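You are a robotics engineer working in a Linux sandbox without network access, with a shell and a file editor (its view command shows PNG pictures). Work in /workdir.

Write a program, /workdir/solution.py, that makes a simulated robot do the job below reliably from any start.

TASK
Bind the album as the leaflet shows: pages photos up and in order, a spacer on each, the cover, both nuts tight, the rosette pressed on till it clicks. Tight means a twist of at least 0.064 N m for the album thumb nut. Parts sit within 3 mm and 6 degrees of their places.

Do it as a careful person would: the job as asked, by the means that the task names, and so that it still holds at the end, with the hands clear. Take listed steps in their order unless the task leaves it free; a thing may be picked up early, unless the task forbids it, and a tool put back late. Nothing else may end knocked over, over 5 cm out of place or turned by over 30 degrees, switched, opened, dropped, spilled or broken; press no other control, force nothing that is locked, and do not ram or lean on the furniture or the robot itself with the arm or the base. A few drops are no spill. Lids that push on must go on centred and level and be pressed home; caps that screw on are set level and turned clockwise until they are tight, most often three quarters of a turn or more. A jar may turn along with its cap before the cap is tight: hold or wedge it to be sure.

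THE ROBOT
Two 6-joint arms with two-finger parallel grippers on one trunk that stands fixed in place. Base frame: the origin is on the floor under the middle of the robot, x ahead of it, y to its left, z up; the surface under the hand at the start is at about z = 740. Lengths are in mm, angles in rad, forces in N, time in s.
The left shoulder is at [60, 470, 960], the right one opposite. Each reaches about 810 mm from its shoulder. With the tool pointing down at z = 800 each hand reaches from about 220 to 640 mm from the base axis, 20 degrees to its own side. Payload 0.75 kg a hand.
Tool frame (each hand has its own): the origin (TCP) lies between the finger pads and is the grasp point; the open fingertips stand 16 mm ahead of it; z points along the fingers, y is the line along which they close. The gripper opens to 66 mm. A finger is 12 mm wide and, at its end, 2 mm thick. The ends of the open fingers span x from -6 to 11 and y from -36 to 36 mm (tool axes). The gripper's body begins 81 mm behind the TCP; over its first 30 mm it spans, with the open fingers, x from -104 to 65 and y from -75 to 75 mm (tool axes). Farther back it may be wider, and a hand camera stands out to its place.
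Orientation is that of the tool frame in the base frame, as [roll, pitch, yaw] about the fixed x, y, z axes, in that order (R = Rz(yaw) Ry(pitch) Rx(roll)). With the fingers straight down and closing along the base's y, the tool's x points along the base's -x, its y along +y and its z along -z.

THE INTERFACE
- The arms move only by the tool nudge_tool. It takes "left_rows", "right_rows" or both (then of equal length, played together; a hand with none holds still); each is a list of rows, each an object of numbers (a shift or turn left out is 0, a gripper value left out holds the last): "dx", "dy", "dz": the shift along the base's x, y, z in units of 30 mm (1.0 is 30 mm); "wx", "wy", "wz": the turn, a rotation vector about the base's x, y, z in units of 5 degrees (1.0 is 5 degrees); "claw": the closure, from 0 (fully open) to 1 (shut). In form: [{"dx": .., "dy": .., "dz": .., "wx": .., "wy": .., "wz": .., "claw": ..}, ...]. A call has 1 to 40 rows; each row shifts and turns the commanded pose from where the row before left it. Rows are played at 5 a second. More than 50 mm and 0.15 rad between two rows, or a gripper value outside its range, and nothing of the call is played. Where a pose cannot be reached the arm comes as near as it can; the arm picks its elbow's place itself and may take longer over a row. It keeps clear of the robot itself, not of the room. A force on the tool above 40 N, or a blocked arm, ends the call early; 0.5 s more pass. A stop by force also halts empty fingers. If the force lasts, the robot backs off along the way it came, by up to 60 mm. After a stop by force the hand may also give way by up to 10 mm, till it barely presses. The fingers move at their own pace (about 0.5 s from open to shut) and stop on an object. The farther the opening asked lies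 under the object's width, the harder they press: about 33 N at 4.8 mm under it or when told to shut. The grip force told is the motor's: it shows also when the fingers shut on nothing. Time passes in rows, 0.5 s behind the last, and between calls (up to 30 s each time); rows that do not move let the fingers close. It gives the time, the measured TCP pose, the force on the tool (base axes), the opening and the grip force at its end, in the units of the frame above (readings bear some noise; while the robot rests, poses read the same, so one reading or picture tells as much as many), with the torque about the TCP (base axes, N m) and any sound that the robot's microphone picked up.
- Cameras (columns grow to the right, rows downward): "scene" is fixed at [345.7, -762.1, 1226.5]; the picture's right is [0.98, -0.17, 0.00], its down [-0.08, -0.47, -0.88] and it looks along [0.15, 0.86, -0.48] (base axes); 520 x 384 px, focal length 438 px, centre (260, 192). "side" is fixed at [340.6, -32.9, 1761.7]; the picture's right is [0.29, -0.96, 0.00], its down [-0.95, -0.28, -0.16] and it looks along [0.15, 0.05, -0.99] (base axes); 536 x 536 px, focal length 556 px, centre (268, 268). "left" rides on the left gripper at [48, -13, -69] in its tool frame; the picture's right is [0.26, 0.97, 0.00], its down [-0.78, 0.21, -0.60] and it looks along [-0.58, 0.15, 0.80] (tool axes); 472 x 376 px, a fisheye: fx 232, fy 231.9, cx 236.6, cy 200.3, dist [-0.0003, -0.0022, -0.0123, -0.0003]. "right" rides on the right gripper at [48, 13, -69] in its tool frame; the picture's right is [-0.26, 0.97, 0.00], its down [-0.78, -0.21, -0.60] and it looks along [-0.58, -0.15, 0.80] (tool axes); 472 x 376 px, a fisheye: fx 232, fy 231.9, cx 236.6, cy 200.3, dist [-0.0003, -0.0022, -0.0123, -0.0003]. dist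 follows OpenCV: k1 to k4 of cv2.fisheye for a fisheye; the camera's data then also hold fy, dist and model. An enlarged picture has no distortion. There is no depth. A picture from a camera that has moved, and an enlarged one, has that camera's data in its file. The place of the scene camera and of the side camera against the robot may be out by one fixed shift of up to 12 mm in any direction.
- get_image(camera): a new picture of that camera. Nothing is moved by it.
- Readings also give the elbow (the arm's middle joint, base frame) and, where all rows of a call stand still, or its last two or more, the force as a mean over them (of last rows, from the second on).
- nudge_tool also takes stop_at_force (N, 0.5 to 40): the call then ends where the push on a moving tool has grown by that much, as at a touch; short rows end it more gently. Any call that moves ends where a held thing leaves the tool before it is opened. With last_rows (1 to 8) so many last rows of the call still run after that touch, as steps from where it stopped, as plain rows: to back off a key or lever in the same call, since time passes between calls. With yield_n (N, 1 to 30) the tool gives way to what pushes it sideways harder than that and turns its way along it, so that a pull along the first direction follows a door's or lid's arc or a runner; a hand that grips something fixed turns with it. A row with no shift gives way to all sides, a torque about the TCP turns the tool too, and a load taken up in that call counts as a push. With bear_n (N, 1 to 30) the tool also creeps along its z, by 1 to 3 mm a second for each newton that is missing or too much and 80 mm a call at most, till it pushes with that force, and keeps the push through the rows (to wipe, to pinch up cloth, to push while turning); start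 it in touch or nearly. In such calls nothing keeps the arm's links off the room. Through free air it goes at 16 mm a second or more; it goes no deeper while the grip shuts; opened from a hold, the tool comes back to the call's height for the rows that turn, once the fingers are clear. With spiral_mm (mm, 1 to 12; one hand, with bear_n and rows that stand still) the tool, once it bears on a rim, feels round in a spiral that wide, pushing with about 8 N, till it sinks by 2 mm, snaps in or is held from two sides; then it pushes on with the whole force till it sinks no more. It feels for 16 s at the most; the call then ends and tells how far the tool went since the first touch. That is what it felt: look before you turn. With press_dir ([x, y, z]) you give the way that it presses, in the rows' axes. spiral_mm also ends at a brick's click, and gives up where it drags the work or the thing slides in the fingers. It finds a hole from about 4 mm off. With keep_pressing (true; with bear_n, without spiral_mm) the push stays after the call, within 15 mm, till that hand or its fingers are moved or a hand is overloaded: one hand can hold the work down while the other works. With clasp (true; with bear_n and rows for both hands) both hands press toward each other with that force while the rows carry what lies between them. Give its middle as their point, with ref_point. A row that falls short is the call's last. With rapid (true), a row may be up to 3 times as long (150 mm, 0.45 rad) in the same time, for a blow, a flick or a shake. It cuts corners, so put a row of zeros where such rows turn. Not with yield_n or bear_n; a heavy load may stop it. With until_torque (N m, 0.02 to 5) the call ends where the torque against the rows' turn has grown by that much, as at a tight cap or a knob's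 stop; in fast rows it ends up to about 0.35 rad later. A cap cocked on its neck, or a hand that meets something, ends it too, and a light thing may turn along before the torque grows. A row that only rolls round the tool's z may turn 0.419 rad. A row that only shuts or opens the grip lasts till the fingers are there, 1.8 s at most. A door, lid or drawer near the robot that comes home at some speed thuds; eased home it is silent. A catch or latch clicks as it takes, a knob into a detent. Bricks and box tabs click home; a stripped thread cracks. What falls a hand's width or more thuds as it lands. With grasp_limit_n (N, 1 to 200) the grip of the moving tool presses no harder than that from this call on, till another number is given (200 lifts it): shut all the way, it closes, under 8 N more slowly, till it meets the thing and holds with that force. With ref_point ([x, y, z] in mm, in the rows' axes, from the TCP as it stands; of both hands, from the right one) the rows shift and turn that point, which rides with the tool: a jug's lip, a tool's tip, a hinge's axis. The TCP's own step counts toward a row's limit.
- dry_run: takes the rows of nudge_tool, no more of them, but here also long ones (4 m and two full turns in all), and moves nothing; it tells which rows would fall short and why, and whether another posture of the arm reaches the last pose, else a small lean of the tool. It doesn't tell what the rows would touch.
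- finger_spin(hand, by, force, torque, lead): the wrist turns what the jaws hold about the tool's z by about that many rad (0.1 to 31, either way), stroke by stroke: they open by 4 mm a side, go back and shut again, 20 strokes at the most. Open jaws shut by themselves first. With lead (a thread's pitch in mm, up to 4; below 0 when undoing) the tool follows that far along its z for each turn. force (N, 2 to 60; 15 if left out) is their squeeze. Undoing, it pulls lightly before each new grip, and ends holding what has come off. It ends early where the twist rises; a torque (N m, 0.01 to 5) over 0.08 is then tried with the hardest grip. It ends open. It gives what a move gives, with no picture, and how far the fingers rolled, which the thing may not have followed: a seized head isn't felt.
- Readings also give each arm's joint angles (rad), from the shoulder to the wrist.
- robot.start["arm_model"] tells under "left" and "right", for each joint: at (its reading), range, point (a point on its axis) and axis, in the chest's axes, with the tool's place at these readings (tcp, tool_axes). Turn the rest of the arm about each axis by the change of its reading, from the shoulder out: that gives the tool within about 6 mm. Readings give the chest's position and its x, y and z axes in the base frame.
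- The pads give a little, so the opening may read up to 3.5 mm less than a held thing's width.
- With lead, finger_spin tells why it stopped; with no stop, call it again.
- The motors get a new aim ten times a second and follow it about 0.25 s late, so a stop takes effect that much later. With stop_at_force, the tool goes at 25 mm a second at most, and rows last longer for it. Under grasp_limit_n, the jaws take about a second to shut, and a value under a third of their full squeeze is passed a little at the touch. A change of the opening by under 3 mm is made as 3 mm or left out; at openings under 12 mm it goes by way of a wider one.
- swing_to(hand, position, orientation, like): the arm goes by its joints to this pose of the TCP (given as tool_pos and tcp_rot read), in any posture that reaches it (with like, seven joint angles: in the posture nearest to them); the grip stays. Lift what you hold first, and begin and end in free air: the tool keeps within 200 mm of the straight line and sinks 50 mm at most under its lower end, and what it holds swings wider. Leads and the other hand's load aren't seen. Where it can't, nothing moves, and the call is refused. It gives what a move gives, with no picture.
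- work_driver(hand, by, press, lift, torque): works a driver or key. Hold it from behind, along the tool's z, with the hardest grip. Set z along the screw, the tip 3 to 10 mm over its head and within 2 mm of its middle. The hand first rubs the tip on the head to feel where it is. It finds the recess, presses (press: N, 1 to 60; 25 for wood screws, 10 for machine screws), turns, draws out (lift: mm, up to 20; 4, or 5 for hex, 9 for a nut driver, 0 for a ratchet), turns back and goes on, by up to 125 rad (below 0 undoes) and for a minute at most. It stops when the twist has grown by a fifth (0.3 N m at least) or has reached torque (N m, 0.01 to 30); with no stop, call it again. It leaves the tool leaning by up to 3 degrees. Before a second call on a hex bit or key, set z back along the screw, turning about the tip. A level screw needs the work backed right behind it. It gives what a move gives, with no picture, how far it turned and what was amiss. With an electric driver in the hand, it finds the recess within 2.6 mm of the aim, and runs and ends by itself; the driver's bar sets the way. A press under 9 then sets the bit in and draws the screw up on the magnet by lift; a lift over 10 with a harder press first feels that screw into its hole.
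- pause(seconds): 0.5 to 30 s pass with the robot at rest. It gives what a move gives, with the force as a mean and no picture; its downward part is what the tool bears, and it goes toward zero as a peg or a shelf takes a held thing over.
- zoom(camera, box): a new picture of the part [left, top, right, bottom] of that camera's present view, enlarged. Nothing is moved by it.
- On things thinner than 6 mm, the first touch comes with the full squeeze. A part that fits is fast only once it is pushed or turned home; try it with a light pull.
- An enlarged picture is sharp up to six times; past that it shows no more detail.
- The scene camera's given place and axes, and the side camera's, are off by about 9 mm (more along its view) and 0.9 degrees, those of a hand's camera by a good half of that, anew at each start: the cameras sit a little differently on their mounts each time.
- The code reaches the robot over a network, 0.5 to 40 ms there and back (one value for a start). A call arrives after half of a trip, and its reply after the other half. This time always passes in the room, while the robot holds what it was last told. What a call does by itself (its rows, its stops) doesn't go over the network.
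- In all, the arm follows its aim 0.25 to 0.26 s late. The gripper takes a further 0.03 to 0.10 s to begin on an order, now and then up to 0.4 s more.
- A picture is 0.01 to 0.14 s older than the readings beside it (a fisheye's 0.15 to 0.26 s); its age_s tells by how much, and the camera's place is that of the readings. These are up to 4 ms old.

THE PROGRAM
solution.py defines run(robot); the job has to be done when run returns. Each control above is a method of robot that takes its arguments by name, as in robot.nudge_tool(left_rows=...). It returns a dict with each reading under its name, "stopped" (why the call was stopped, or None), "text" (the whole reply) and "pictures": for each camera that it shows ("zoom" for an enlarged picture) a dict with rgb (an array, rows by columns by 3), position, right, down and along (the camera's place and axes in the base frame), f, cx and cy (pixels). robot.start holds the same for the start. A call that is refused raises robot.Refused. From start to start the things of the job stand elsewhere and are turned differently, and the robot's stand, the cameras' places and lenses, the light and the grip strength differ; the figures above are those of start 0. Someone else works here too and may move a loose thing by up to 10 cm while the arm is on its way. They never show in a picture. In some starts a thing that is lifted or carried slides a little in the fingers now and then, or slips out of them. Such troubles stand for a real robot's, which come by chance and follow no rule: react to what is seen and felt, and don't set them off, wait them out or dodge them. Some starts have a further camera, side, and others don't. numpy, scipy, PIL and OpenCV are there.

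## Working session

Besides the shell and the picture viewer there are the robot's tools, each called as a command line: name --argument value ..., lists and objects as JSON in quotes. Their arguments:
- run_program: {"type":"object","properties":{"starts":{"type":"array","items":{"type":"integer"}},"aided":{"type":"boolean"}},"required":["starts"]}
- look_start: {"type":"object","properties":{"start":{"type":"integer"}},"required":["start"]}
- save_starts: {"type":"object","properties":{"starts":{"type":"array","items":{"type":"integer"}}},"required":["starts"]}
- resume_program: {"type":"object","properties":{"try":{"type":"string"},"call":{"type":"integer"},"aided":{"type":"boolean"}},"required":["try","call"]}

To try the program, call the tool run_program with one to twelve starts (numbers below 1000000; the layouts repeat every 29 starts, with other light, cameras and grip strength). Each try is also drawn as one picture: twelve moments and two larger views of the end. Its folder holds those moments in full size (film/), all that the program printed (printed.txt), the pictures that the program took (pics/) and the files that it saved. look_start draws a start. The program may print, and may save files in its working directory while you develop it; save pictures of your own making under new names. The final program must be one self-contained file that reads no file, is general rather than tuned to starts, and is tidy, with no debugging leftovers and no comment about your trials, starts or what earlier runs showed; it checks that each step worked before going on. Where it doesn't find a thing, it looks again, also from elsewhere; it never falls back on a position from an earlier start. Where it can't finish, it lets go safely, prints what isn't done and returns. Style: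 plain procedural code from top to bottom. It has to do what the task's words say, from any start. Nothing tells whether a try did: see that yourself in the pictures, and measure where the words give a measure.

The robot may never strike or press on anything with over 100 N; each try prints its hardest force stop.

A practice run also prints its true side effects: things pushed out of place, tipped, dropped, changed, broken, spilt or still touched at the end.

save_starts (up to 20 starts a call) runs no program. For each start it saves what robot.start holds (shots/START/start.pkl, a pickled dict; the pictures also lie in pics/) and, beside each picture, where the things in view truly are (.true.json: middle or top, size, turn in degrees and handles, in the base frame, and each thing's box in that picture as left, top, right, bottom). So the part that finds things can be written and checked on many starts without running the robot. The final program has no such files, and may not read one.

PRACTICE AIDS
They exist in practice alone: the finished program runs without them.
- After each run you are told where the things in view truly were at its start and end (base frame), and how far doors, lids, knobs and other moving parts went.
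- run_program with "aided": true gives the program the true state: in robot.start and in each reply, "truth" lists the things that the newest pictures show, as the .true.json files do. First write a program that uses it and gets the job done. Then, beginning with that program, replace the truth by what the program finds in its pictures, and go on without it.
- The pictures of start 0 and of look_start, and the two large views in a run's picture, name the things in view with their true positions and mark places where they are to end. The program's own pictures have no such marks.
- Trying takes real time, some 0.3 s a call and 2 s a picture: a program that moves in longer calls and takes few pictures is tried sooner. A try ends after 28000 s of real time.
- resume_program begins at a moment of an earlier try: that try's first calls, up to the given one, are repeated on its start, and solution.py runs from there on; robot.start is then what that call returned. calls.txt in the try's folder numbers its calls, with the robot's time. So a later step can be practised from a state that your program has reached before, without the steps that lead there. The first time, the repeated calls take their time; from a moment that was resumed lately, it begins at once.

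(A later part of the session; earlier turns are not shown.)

```bash
cd /workdir && sed -n 400,760p d_work.py; cat dbg.py e6.py
```

```text
def rub_down(thing):
    """Wriggles shut fingertips down between the posts, to free a part that has caught."""
    top = world.stack + thing.kind.thick
    poses = [leaning(apply(world.album, [5, POST_Y, top]), yaw, lean)
             for lean in (25, 31, 36) for yaw in np.radians(np.arange(-60, 61, 10))]
    _, arm, pose = cheapest((strain(arm, pose) + arm.parked + abs(heading(pose)), arm, pose)
                            for arm in world.arms.values() for pose in poses)
    pose = raised(pose, top - lowest_finger(pose))
    call_up(arm)
    travel(arm, raised(pose, POST_TOP + 14 - top), opening=0)
    glide(arm, raised(pose, POST_TOP - world.stack))
    wriggle(arm, raised(pose, -2), 0.6)
    print('  RUB', (gap(pose, tip_pose(arm)) * K).round(1))
    glide(arm, raised(pose, POST_TOP + 14 - top), 10)
    thing.pose = None


def follow_album(view):
    """Takes the album's place from the tips of its posts, where both show."""
    (far, first), (near, second) = (find_brass(view, post_place(side)) for side in (1, -1))
    print('  posts', round(first, 2), round(second, 2), apply(inv(world.album), [far, near])[:, :2].round(1).tolist())
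    if min(first, second) > 0.65 and np.linalg.norm(far - near - post_place(1) + post_place(-1)) < 2.2:
        seen = flat(*(far + near)[:2] / 2, 0, np.arctan2(*(far - near)[1::-1])) @ flat(0, -POST_Y, 0)
        step = gap(world.album, seen)
        world.album = shifted(world.album, step if np.linalg.norm(step[:2]) > 1.5 else step / 2)


def find_layer(view, kind):
    """The pose of a flat part on the posts, be it on the stack or caught on a ledge or tip; None if it is not there."""
    guesses = [layer_pose(kind, world.stack)]
    for high in (LEDGE, POST_TOP):
        guesses += [layer_pose(kind, high - drop / 2) @ frame(rot([0, side * drop / 2 / POST_X, 0]), 0)
                    for drop in np.arange(0, 0.85 * (high - world.stack), 6) for side in (1, -1)]
    fits = refine(view, kind, guesses, 1, (0.01, 0.02), slide=1)
    for pose, quality in fits:
        if at_posts(kind, pose)[1] < 2.5 and is_sound(view, kind, pose, quality):
            print('  seated', round(quality, 2), np.round(at_posts(kind, pose) - np.r_[world.stack, 0], 1), (gap(guesses[0], pose) * K).round(1))
            return pose
    print('  NOT SEEN', [(round(q, 2), np.round(at_posts(kind, p), 1)) for p, q in fits[:2]])
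    return None


def inspect_album(thing):
    """Looks down on the album, for its place and for a flat part that may be on it."""
    arm = world.arms['left']
    for place in ([-30, 3, 64], [-45, -8, 74], [-18, 12, 84]):
        view = look_from(arm, [world.album @ leaning(place, yaw, 33) for yaw in (-0.2, -0.4, 0)])
        follow_album(view)
        pose = find_layer(view, thing.kind)
        thing.pose = thing.pose if pose is None else pose
        if thing.pose is not None:
            return
    look_for(arm, thing)


def stack_up(thing):
    """Threads one flat part onto the posts and sees to it that it lies flat on the stack."""
    kind, rubs = thing.kind, 0
    for _ in range(12):
        survey()
        height, miss = at_posts(kind, thing.pose)
        if miss < 3.5 and height < world.stack + 2.8:
            thing.bound, thing.pose = True, layer_pose(kind, world.stack)
            world.stack += kind.thick
            return
        if miss < 3.5 and rubs < 3 and abs(thing.pose[2, 1]) < 0.45:
            rubs += 1
            rub_down(thing)
        else:
            seat, rubs = layer_pose(kind, world.stack + 4), 0
            arm = fetch(thing, lambda arm, hold: best_turn(arm, kind, seat, hold)[0])
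            turn = inv(seat) @ best_turn(arm, kind, seat, arm.hold)[1]
            if thread(arm, thing, turn):
                work_down(arm, thing, turn)
            else:
                put_back(arm, thing)
        inspect_album(thing)
    raise Trouble('the %s could not be threaded' % thing.name)


# ----------------------------------------------------------------- the nuts

def circling(arm, post, turn, sink, step, slant=0):
    """Motor aims that carry the hand clockwise round a post, step rad a row, bearing down by sink mm.

    The circle's middle wanders by slant on the way."""
    tip = tip_pose(arm)
    tip = raised(tip @ flat(0, apply(inv(tip), post)[1], 0), -sink)
    path = [joints_for(arm, flat(*post + slant * share, -max(turn, 0.05) * share) @ flat(*-post) @ tip)
            for share in np.linspace(0, 1, 12)]
    return aims_for(arm, spaced(arm, [arm.q] + path[1:], 30, step))[0]


def twist_in(arm, reply):
    """The twist against a clockwise turn, from the torque on the wrist's last joint."""
    axis = forward(arm, arm.q)[:3, 2]
    return np.array(reply[arm.name + '_torque']) @ axis / axis[2]


def start_nut(arm, thing, job):
    """Sets the held nut on its post and gives it its first turn. False if it did not get there."""
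    travel(arm, flat(*job.post, job.yaws[0]) @ flat(-28, 0, 18) @ inv(arm.held))
    if not measure_hold(arm, thing):
        return False
    post, score = find_brass(world.view, job.post)
    print('  post', round(score, 2), (post - job.post).round(1), len(job.yaws))
    job.post = post if score > 0.65 else job.post
    glide(arm, flat(*job.post, job.yaws[0]) @ flat(0, 0, 24) @ inv(arm.held), 10)
    for _ in range(5):
        reached = lower_onto(arm, thing, flat(*job.post, job.yaws[0]), 4)
        if reached is None:
            return False
        miss = reached[:3, 3] - job.post
        if np.linalg.norm(miss[:2]) < (3 if miss[2] < -0.5 else 1.8):
            aims = circling(arm, job.post, job.yaws[0] - job.yaws[-1], 3, 0.06)
            r = play(arm, aims, [None] * len(aims))
            print('  started', (tip_pose(arm) @ arm.held)[:3, 3] - job.post, nut_truth(r))
            arm.held = None
            return True
        glide(arm, raised(tip_pose(arm), 20))
    return False


def find_nut_on(arm, post):
    """Opens the fingers and looks at the nut between them. Returns the middle of its foot, or None."""
    grip(arm, 32)
    swing(arm, arm.q - hang(arm, arm.q)[0])
    guesses = [flat(*post[:2], world.stack + 2) @ flat(x, y, 0) for x, y in ((0, 0), (3, 0), (-3, 0), (0, 3), (0, -3))]
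    pose, quality = refine(look_after_work(arm), KINDS['nut'], guesses, 30, 0.003)[0]
    print('  nut', round(quality, 2), (pose[:2, 3] - post[:2]).round(1), pose[2, 3].round(1), base_pose(arm)[:2, 3].round(1), nut_truth(REC[-1][2]))
    return pose[:3, 3] if quality > 0.7 and abs(pose[2, 3] - LEDGE - 4) < 8 else None


def stroke(arm, job):
    """Goes back round the nut with open fingers, grips it hard and turns it on. False if it was not gripped.

    What the hand misses at both ends of a stroke is made up for in the next."""
    back = [yaw for yaw in job.yaws[:0:-1] if yaw > heading(tip_pose(arm))] + [job.yaws[0]]
    path = [joints_for(arm, round_grasp(job.post, yaw, job.lean)) for yaw in back]
    aims = [arm.aim] + [aim + job.bias for aim in aims_for(arm, spaced(arm, [arm.q] + path, 30, 0.14))[0]]
    play(arm, aims + aims[-1:] * 2, [28] * (len(aims) + 1) + [10], grasp_limit_n=200)
    print('   shut', (gap(round_grasp(job.post, job.yaws[0], job.lean), tip_pose(arm)) * K).round(1)[:3], arm.opening, end='')
    if not arm.sure or not holding(arm, KINDS['nut']):
        return False
    job.bias = np.clip(job.bias + 0.5 * (path[-1] - arm.q), -0.02, 0.02)
    start, middle = heading(tip_pose(arm)), apply(inv(tip_pose(arm)), job.post) * (1, 0, 1)
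    engaged = job.heights[-1][1] < max(job.heights[0][1] - PITCH, world.stack + 2)
    aims = circling(arm, job.post, start - job.yaws[-1], *((0.5, 0.11) if engaged else (3, 0.06)), job.slant)
    reply = play(arm, [aim + job.bias for aim in aims], [None] * len(aims))
    job.slant = np.clip(job.slant + 0.5 * (job.post - apply(tip_pose(arm), middle)) * (1, 1, 0), -4, 4)
    job.turns += max(start - heading(tip_pose(arm)), 0) / (2 * np.pi)
    job.twists.append((job.turns, twist_in(arm, reply)))
    print('  turn', np.degrees(start - heading(tip_pose(arm))).round(), (apply(tip_pose(arm), middle) - job.post).round(1), round(job.twists[-1][1], 2), reply['clock'], nut_truth(reply))
    return True


def is_tight(job):
    """Whether a nut is down on the cover, has stopped sinking, and has met the twist asked for.

    The fingers slip round a tight nut, at a twist well above that one."""
    if job.turns < 4:
        return False
    (at, height), (when, twist) = np.transpose(job.heights), np.transpose(job.twists)
    late = at > job.turns - 2.2
    sinking = -stats.theilslopes(height[late], at[late])[0] if late.sum() > 3 else PITCH
    rise = twist[when > job.turns - 1].mean() - np.median(twist[when < 3.5])
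    print('  tight?', round(job.turns, 2), round(sinking, 2), round(np.median(height[-3:]), 1), round(rise, 3), (job.bias * 1000).round(), job.slant)
    return sinking < PITCH / 3 and np.median(height[-3:]) < world.stack + 2 and (rise > TIGHT or job.turns > 9)


def run_down(arm, job):
    """Turns a nut that sits on its post, stroke by stroke, till it is tight. False if it is no longer seen there."""
    turned, failures = False, 0
    while job.turns < 13 and len(job.twists) < 240 and failures < 10:
        if not turned or not arm.sure or job.turns > job.heights[-1][0] + (0.7 if job.turns < 4 else 0.35):
            foot = find_nut_on(arm, job.post)
            if foot is None:
                return False
            job.post = np.r_[foot[:2], POST_TOP]
            job.heights.append((job.turns, foot[2]))
            if is_tight(job):
                return True
        turned = stroke(arm, job)
        failures += not turned
    raise Trouble('a nut does not get tight')


def screw_on(thing, side):
    """Screws a nut down tight on the far or the near post."""
    def cost_at_goal(arm, hold):
        count = len(stroke_yaws(arm, post_place(side), hold.lean))
        return 200 / count if count > 6 else np.inf

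    job = None
    for _ in range(10):
        survey()
        if job is not None and np.linalg.norm(thing.pose[:2, 3] - job.post[:2]) < 9:
            call_up(arm)
            travel(arm, raised(round_grasp(job.post, job.yaws[-1], job.lean), 8), opening=40)
        else:
            arm = fetch(thing, cost_at_goal)
            job = SimpleNamespace(post=post_place(side), yaws=stroke_yaws(arm, post_place(side), arm.hold.lean),
                                  lean=arm.hold.lean, turns=0, heights=[], twists=[], bias=0, slant=0)
            if not start_nut(arm, thing, job):
                put_back(arm, thing)
                continue
        if run_down(arm, job):
            thing.bound, thing.pose = True, flat(*job.post[:2], world.stack)
            return
        look_for(arm, thing)
    raise Trouble('a nut could not be screwed on')


# -------------------------------------------------------------- the rosette

def set_on_stud(arm, thing, seat):
    """Leaves the held rosette on the stud. Returns its pose there, or None if it is not on it."""
    travel(arm, seat @ flat(-32, 0, 22) @ inv(arm.held))
    if not measure_hold(arm, thing):
        return None
    stud, score = find_brass(world.view, seat[:3, 3] + 5 * UP)
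    print('  stud', round(score, 2), (stud - seat[:3, 3]).round(1))
    if score > 0.65:
        seat = flat(*stud[:2], seat[2, 3], heading(seat))
    glide(arm, raised(seat, 22) @ inv(arm.held), 10)
    for _ in range(4):
        reached = lower_onto(arm, thing, raised(seat, 6), 6)
        if reached is None:
            return None
        if world.snapped or reached[2, 3] < seat[2, 3] + 3 and np.linalg.norm(gap(seat, reached)[:2]) < 2.5:
            grip(arm, 40)
            arm.held = None
            glide(arm, raised(tip_pose(arm), 24), 4, free=False)
            return seat
        glide(arm, raised(tip_pose(arm), 16))
    return None


def press(arm, seat, lean):
    """Puts two fingertips on the rosette, beside its pearl, and bears down harder and harder till it snaps."""
    tip = seat @ leaning([5, 0, 10 + 4.9 * np.sin(np.radians(lean))], 0, lean)
    grip(arm, 13)
    if arm.opening > 20:
        return grip(arm, 40)
    bias = come_down(arm, raised(tip, 7))
    come_down(arm, raised(tip, 7), bias, 8)
    rest, height = arm.aim, tip_pose(arm)[2, 3]
    print('  touch', (gap(tip, tip_pose(arm)) * K).round(1))
    levers = np.array([height - tip_pose(arm, arm.q + 1e-3 * e)[2, 3] for e in np.eye(6)])
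    for force in (8, 13, 18, 22, 26, 29, 32, 35):
        if world.snapped:
            break
        reply = play(arm, [rest + levers * force / STIFFNESS] * 3, [None] * 3)
        print('  press', force, reply[arm.name + '_force'], (gap(tip, tip_pose(arm)) * K).round(1), nut_truth(reply))
        if reply['stopped'] or reply[arm.name + '_force'][2] > 29:
            break
    play(arm, [rest] * 2, [None] * 2)
    glide(arm, raised(tip, 22), 8, free=False)


def press_on(thing):
    """Sets the rosette on the cover's stud and presses it home."""
    kind, seat, presses = thing.kind, None, 0
    for _ in range(10):
        survey()
        miss = np.inf if seat is None else np.linalg.norm(gap(seat, thing.pose)[:2])
        if world.snapped and miss < 7:
            thing.bound = True
            return
        if miss < 3 and presses < 3:
            call_up(arm)
            travel(arm, grasp_pose(kind, seat, arm.hold, 24), 50)
        else:
            stud, presses = world.album @ flat(0, STUD_Y, world.stack), 0
            arm = fetch(thing, lambda arm, hold: best_turn(arm, kind, stud, hold)[0])
            seat, world.snapped = best_turn(arm, kind, stud, arm.hold)[1], False
            placed = set_on_stud(arm, thing, seat)
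            if placed is None:
                put_back(arm, thing)
                continue
            seat = thing.pose = placed
        if not world.snapped:
            presses += 1
            press(arm, seat, arm.hold.lean)
        if not sight(look_from(arm, [grasp_pose(kind, seat, arm.hold, 24)], 50), thing):
            look_for(arm, thing)
    raise Trouble('the rosette could not be pressed on')


# ------------------------------------------------------------------ the job

def prepare():
    """Calibrates both arms, finds all parts and takes a close look at the back cover."""
    set_up(world.arms['right'])
    park(world.arms['right'])
    set_up(world.arms['left'])
    survey()
    spacers = [thing for thing in world.things if thing.name == 'spacer']
    for thing, pose in zip(spacers, sorted((thing.pose for thing in spacers), key=lambda pose: abs(pose[1, 3]))):
        thing.pose = pose
    back, arm = world.things[0], world.arms['left']
    for thing in world.things[1:12]:
        x, y = (52, 24) if thing.name == 'spacer' else (30, 20)
        world.fixtures += [(thing.pose @ flat(side * x, 0, 0), (2, y), 7) for side in (1, -1)]
    for _ in range(4):
        survey()
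        back.pose = flat(*back.pose[:2, 3], 0, np.arctan(np.tan(heading(back.pose))))
        if sight(look_from(arm, [back.pose @ leaning([-10, 10, 60], -0.4, 36)]), back):
            world.album = back.pose = flat(*back.pose[:2, 3], 0, heading(back.pose))
            world.fixtures += [(world.album @ flat(a * x, b * y, 0), half, 8) for a in (1, -1) for b in (1, -1)
                               for x, y, half in ((56, 34, (14.5, 4.5)), (66, 26, (4.5, 12.5)))]
            back.bound = True
            return
        look_for(arm, back)
    raise Trouble('the back cover could not be made out')


def assemble():
    *layers, far_nut, near_nut, rosette = world.things[1:]
    for thing in layers:
        stack_up(thing)
    screw_on(far_nut, 1)
    screw_on(near_nut, -1)
    press_on(rosette)


def withdraw():
    """Puts back what a hand still holds, and takes both hands away."""
    for arm in world.arms.values():
        if arm.held is not None:
            put_back(arm, world.in_hand)
        if arm.seen_at is not None:
            grip(arm, max(arm.opening, 40))
            park(arm)


def run(robot):
    world.robot = robot
    world.arms = {name: make_arm(robot.start, name) for name in ('right', 'left')}
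    names = ['back cover'] + [name for colour in PAGE_ORDER for name in (colour + ' page', 'spacer')]
    world.things = [SimpleNamespace(name=name, kind=KINDS[name], pose=None, bound=False, misses=[], shoves=[])
                    for name in names + ['front cover', 'nut', 'nut', 'rosette']]
    note(robot.start)
    try:
        prepare()
        assemble()
    except (Trouble, robot.Refused) as trouble:
        print('Stopped:', trouble)
    withdraw()
    left = [thing.name for thing in world.things[1:] if not thing.bound]
    print('Not done: ' + ', '.join(left) if left else 'The album is bound.')


DROPS, NEAR = globals().get('DROPS', {}), globals().get('NEAR', 0.8)
import sys, pickle, time, traceback, copy, os
np.set_printoptions(suppress=True, linewidth=200, precision=2)
K = np.array([1, 1, 1, 1000, 1000, 1000])
REC, VIEWS, STATES, T0 = [], [], {}, time.time()


class Proxy:
    def __init__(s, robot):
        s.r = robot; s.start = robot.start; s.Refused = robot.Refused; s.n = 0

    def __getattr__(s, k):
        f = getattr(s.r, k)
        def g(**kw):
            r = f(**kw); s.n += 1
            REC.append((k, kw, r))
            t = r.get('text', '')
            extra = [l for l in t.split('\n') if l and not l.startswith(('left_', 'right_', 'chest', 'clock', 'left joints', 'right joints', 'truth'))]
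            extra = [l for l in extra if not l.startswith('stops so far')]
            if extra and k not in ('get_image', 'zoom'):
                print('   [call %d %s] %s' % (s.n, k, ' | '.join(extra)[:300]))
            return r
        return g


def checkpoint(tag):
    d = {k: v for k, v in vars(world).items() if k not in ('robot', 'view')}
    STATES[world.robot.n] = pickle.dumps(d)
    print('CHECKPOINT', tag, 'call', world.robot.n, 'real', round(time.time() - T0))


def _wrap(name):
    f = globals()[name]
    def g(*a, **kw):
        r = f(*a, **kw); checkpoint(name + ' ' + getattr(a[0], 'name', '') if a else name); return r
    globals()[name] = g


for _n in ('prepare', 'stack_up', 'screw_on', 'press_on'):
    if _n in globals(): _wrap(_n)
_locate, _refine = locate, refine
def locate(arm, picture):
    v = _locate(arm, picture); v.n = world.robot.n; v.arm = arm.name; v.fits = []; VIEWS.append(v); return v
def refine(view, kind, pose, *a, **kw):
    r = _refine(view, kind, pose, *a, **kw)
    if hasattr(view, 'fits'): view.fits.append((([n for n in KINDS if KINDS[n] is kind] + ['fallen'])[0], pose, a, r[:3]))
    return r


_follow, RNG, DROPPED = follow, np.random.default_rng(), {}
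def follow(arm, postures, free=True, **kw):
    f1, f2 = sys._getframe(1).f_code.co_name, sys._getframe(2).f_code.co_name
    if DROPS and arm.held is not None and len(postures) > 10 and f1 == 'travel' and f2 != 'lay_flat' and DROPPED.get(id(world.in_hand), 0) < 1 and RNG.random() < DROPS.get(world.in_hand.name.split()[-1], 0) * (1 if f2 != 'put_down' else 0.2):
        DROPPED[id(world.in_hand)] = 1
        end = tip_pose(arm, postures[-1])[:2, 3]
        far = np.array([np.linalg.norm(tip_pose(arm, q)[:2, 3] - end) for q in postures])
        at = RNG.uniform(-10, 75) if RNG.random() < NEAR else RNG.uniform(0, far[0])
        cut = max(int(np.argmax(far <= max(at, 0.5))), 4)
        last = postures[cut]
        if far[cut] < at < far[cut - 1]: last = last + (postures[cut - 1] - last) * (at - far[cut]) / (far[cut - 1] - far[cut])
        _follow(arm, postures[:cut] + [last], free=False)
        print('  INJECTED DROP', world.in_hand.name, 'stack', world.stack, (inv(world.album) @ tip_pose(arm) @ arm.held)[:3, 3].round())
        grip(arm, min(arm.opening + 12, 66)); note(world.robot.pause(seconds=0.5)); r = grip(arm, 0, 20); arm.sure = False
        return r
    return _follow(arm, postures, free=free, **kw)


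def truth_of(name):
    T = next((r['truth'] for _, _, r in REC[::-1] if r.get('truth')), [])
    c = -base_pose(world.arms['left'])[:3, 3]
    for t in T:
        if 'board' in t['name']: c = np.array(t['centre'])
    T = [t for t in T if all(w in t['name'] for w in name.split())]
    if name == 'spacer': T = [t for t in T if t['tilt'] > 1 or abs(t['centre'][1] - c[1]) < 140 and np.linalg.norm((np.array(t['centre']) - c)[:2] - (-55, 20)) > 2.5]
    return ' '.join('T %s y%d t%d |' % ((np.array(t['centre']) - c).round().astype(int), t['yaw'] + 90, t['tilt']) for t in T)


_run = run
def run(robot):
    t0 = time.time()
    p = Proxy(robot)
    try:
        if 'RESUME' in globals():
            vars(world).update(pickle.loads(pickle.load(open('/workdir/runs/%s/states.pkl' % RESUME[0], 'rb'))[RESUME[3] if len(RESUME) > 3 else RESUME[1]]))
            world.robot = p; p.n = RESUME[1]
            for t in world.things: t.kind = KINDS[t.name]
            if len(RESUME) > 3:
                note(robot.start)
                for a in world.arms.values(): a.sure = False; a.aim = a.q - hang(a, a.q)[0]
            globals()[RESUME[2]]()
        else:
            _run(p)
    except Exception:
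        print(traceback.format_exc()[-900:])
    print('calls', p.n, 'real', round(time.time() - t0), time.strftime('%H:%M', time.gmtime(t0)), time.strftime('%H:%M'), '\n' + '.' * 1500)
    for v in VIEWS: v.rgb = v.rgb.astype(np.float16)
    pickle.dump(dict(start=robot.start, rec=REC, views=VIEWS), open('rec.pkl', 'wb'))
    pickle.dump(STATES, open('states.pkl', 'wb'))


def nut_truth(r):
    t = [t for t in r.get('truth', []) if ('nut' in t['name'] or 'rosette' in t['name']) and t['centre'][2] > 770]
    c = [t for t in r.get('truth', []) if 'back cover' in t['name']]
    return ' '.join('%s %d %d |' % (np.array(t['centre'], int), t['yaw'], t['tilt']) for t in t + c)


DROPS = {'page': 0.15, 'spacer': 0.2, 'cover': 0.3, 'nut': 0.4, 'rosette': 0.5}
NEAR = 0.65
```

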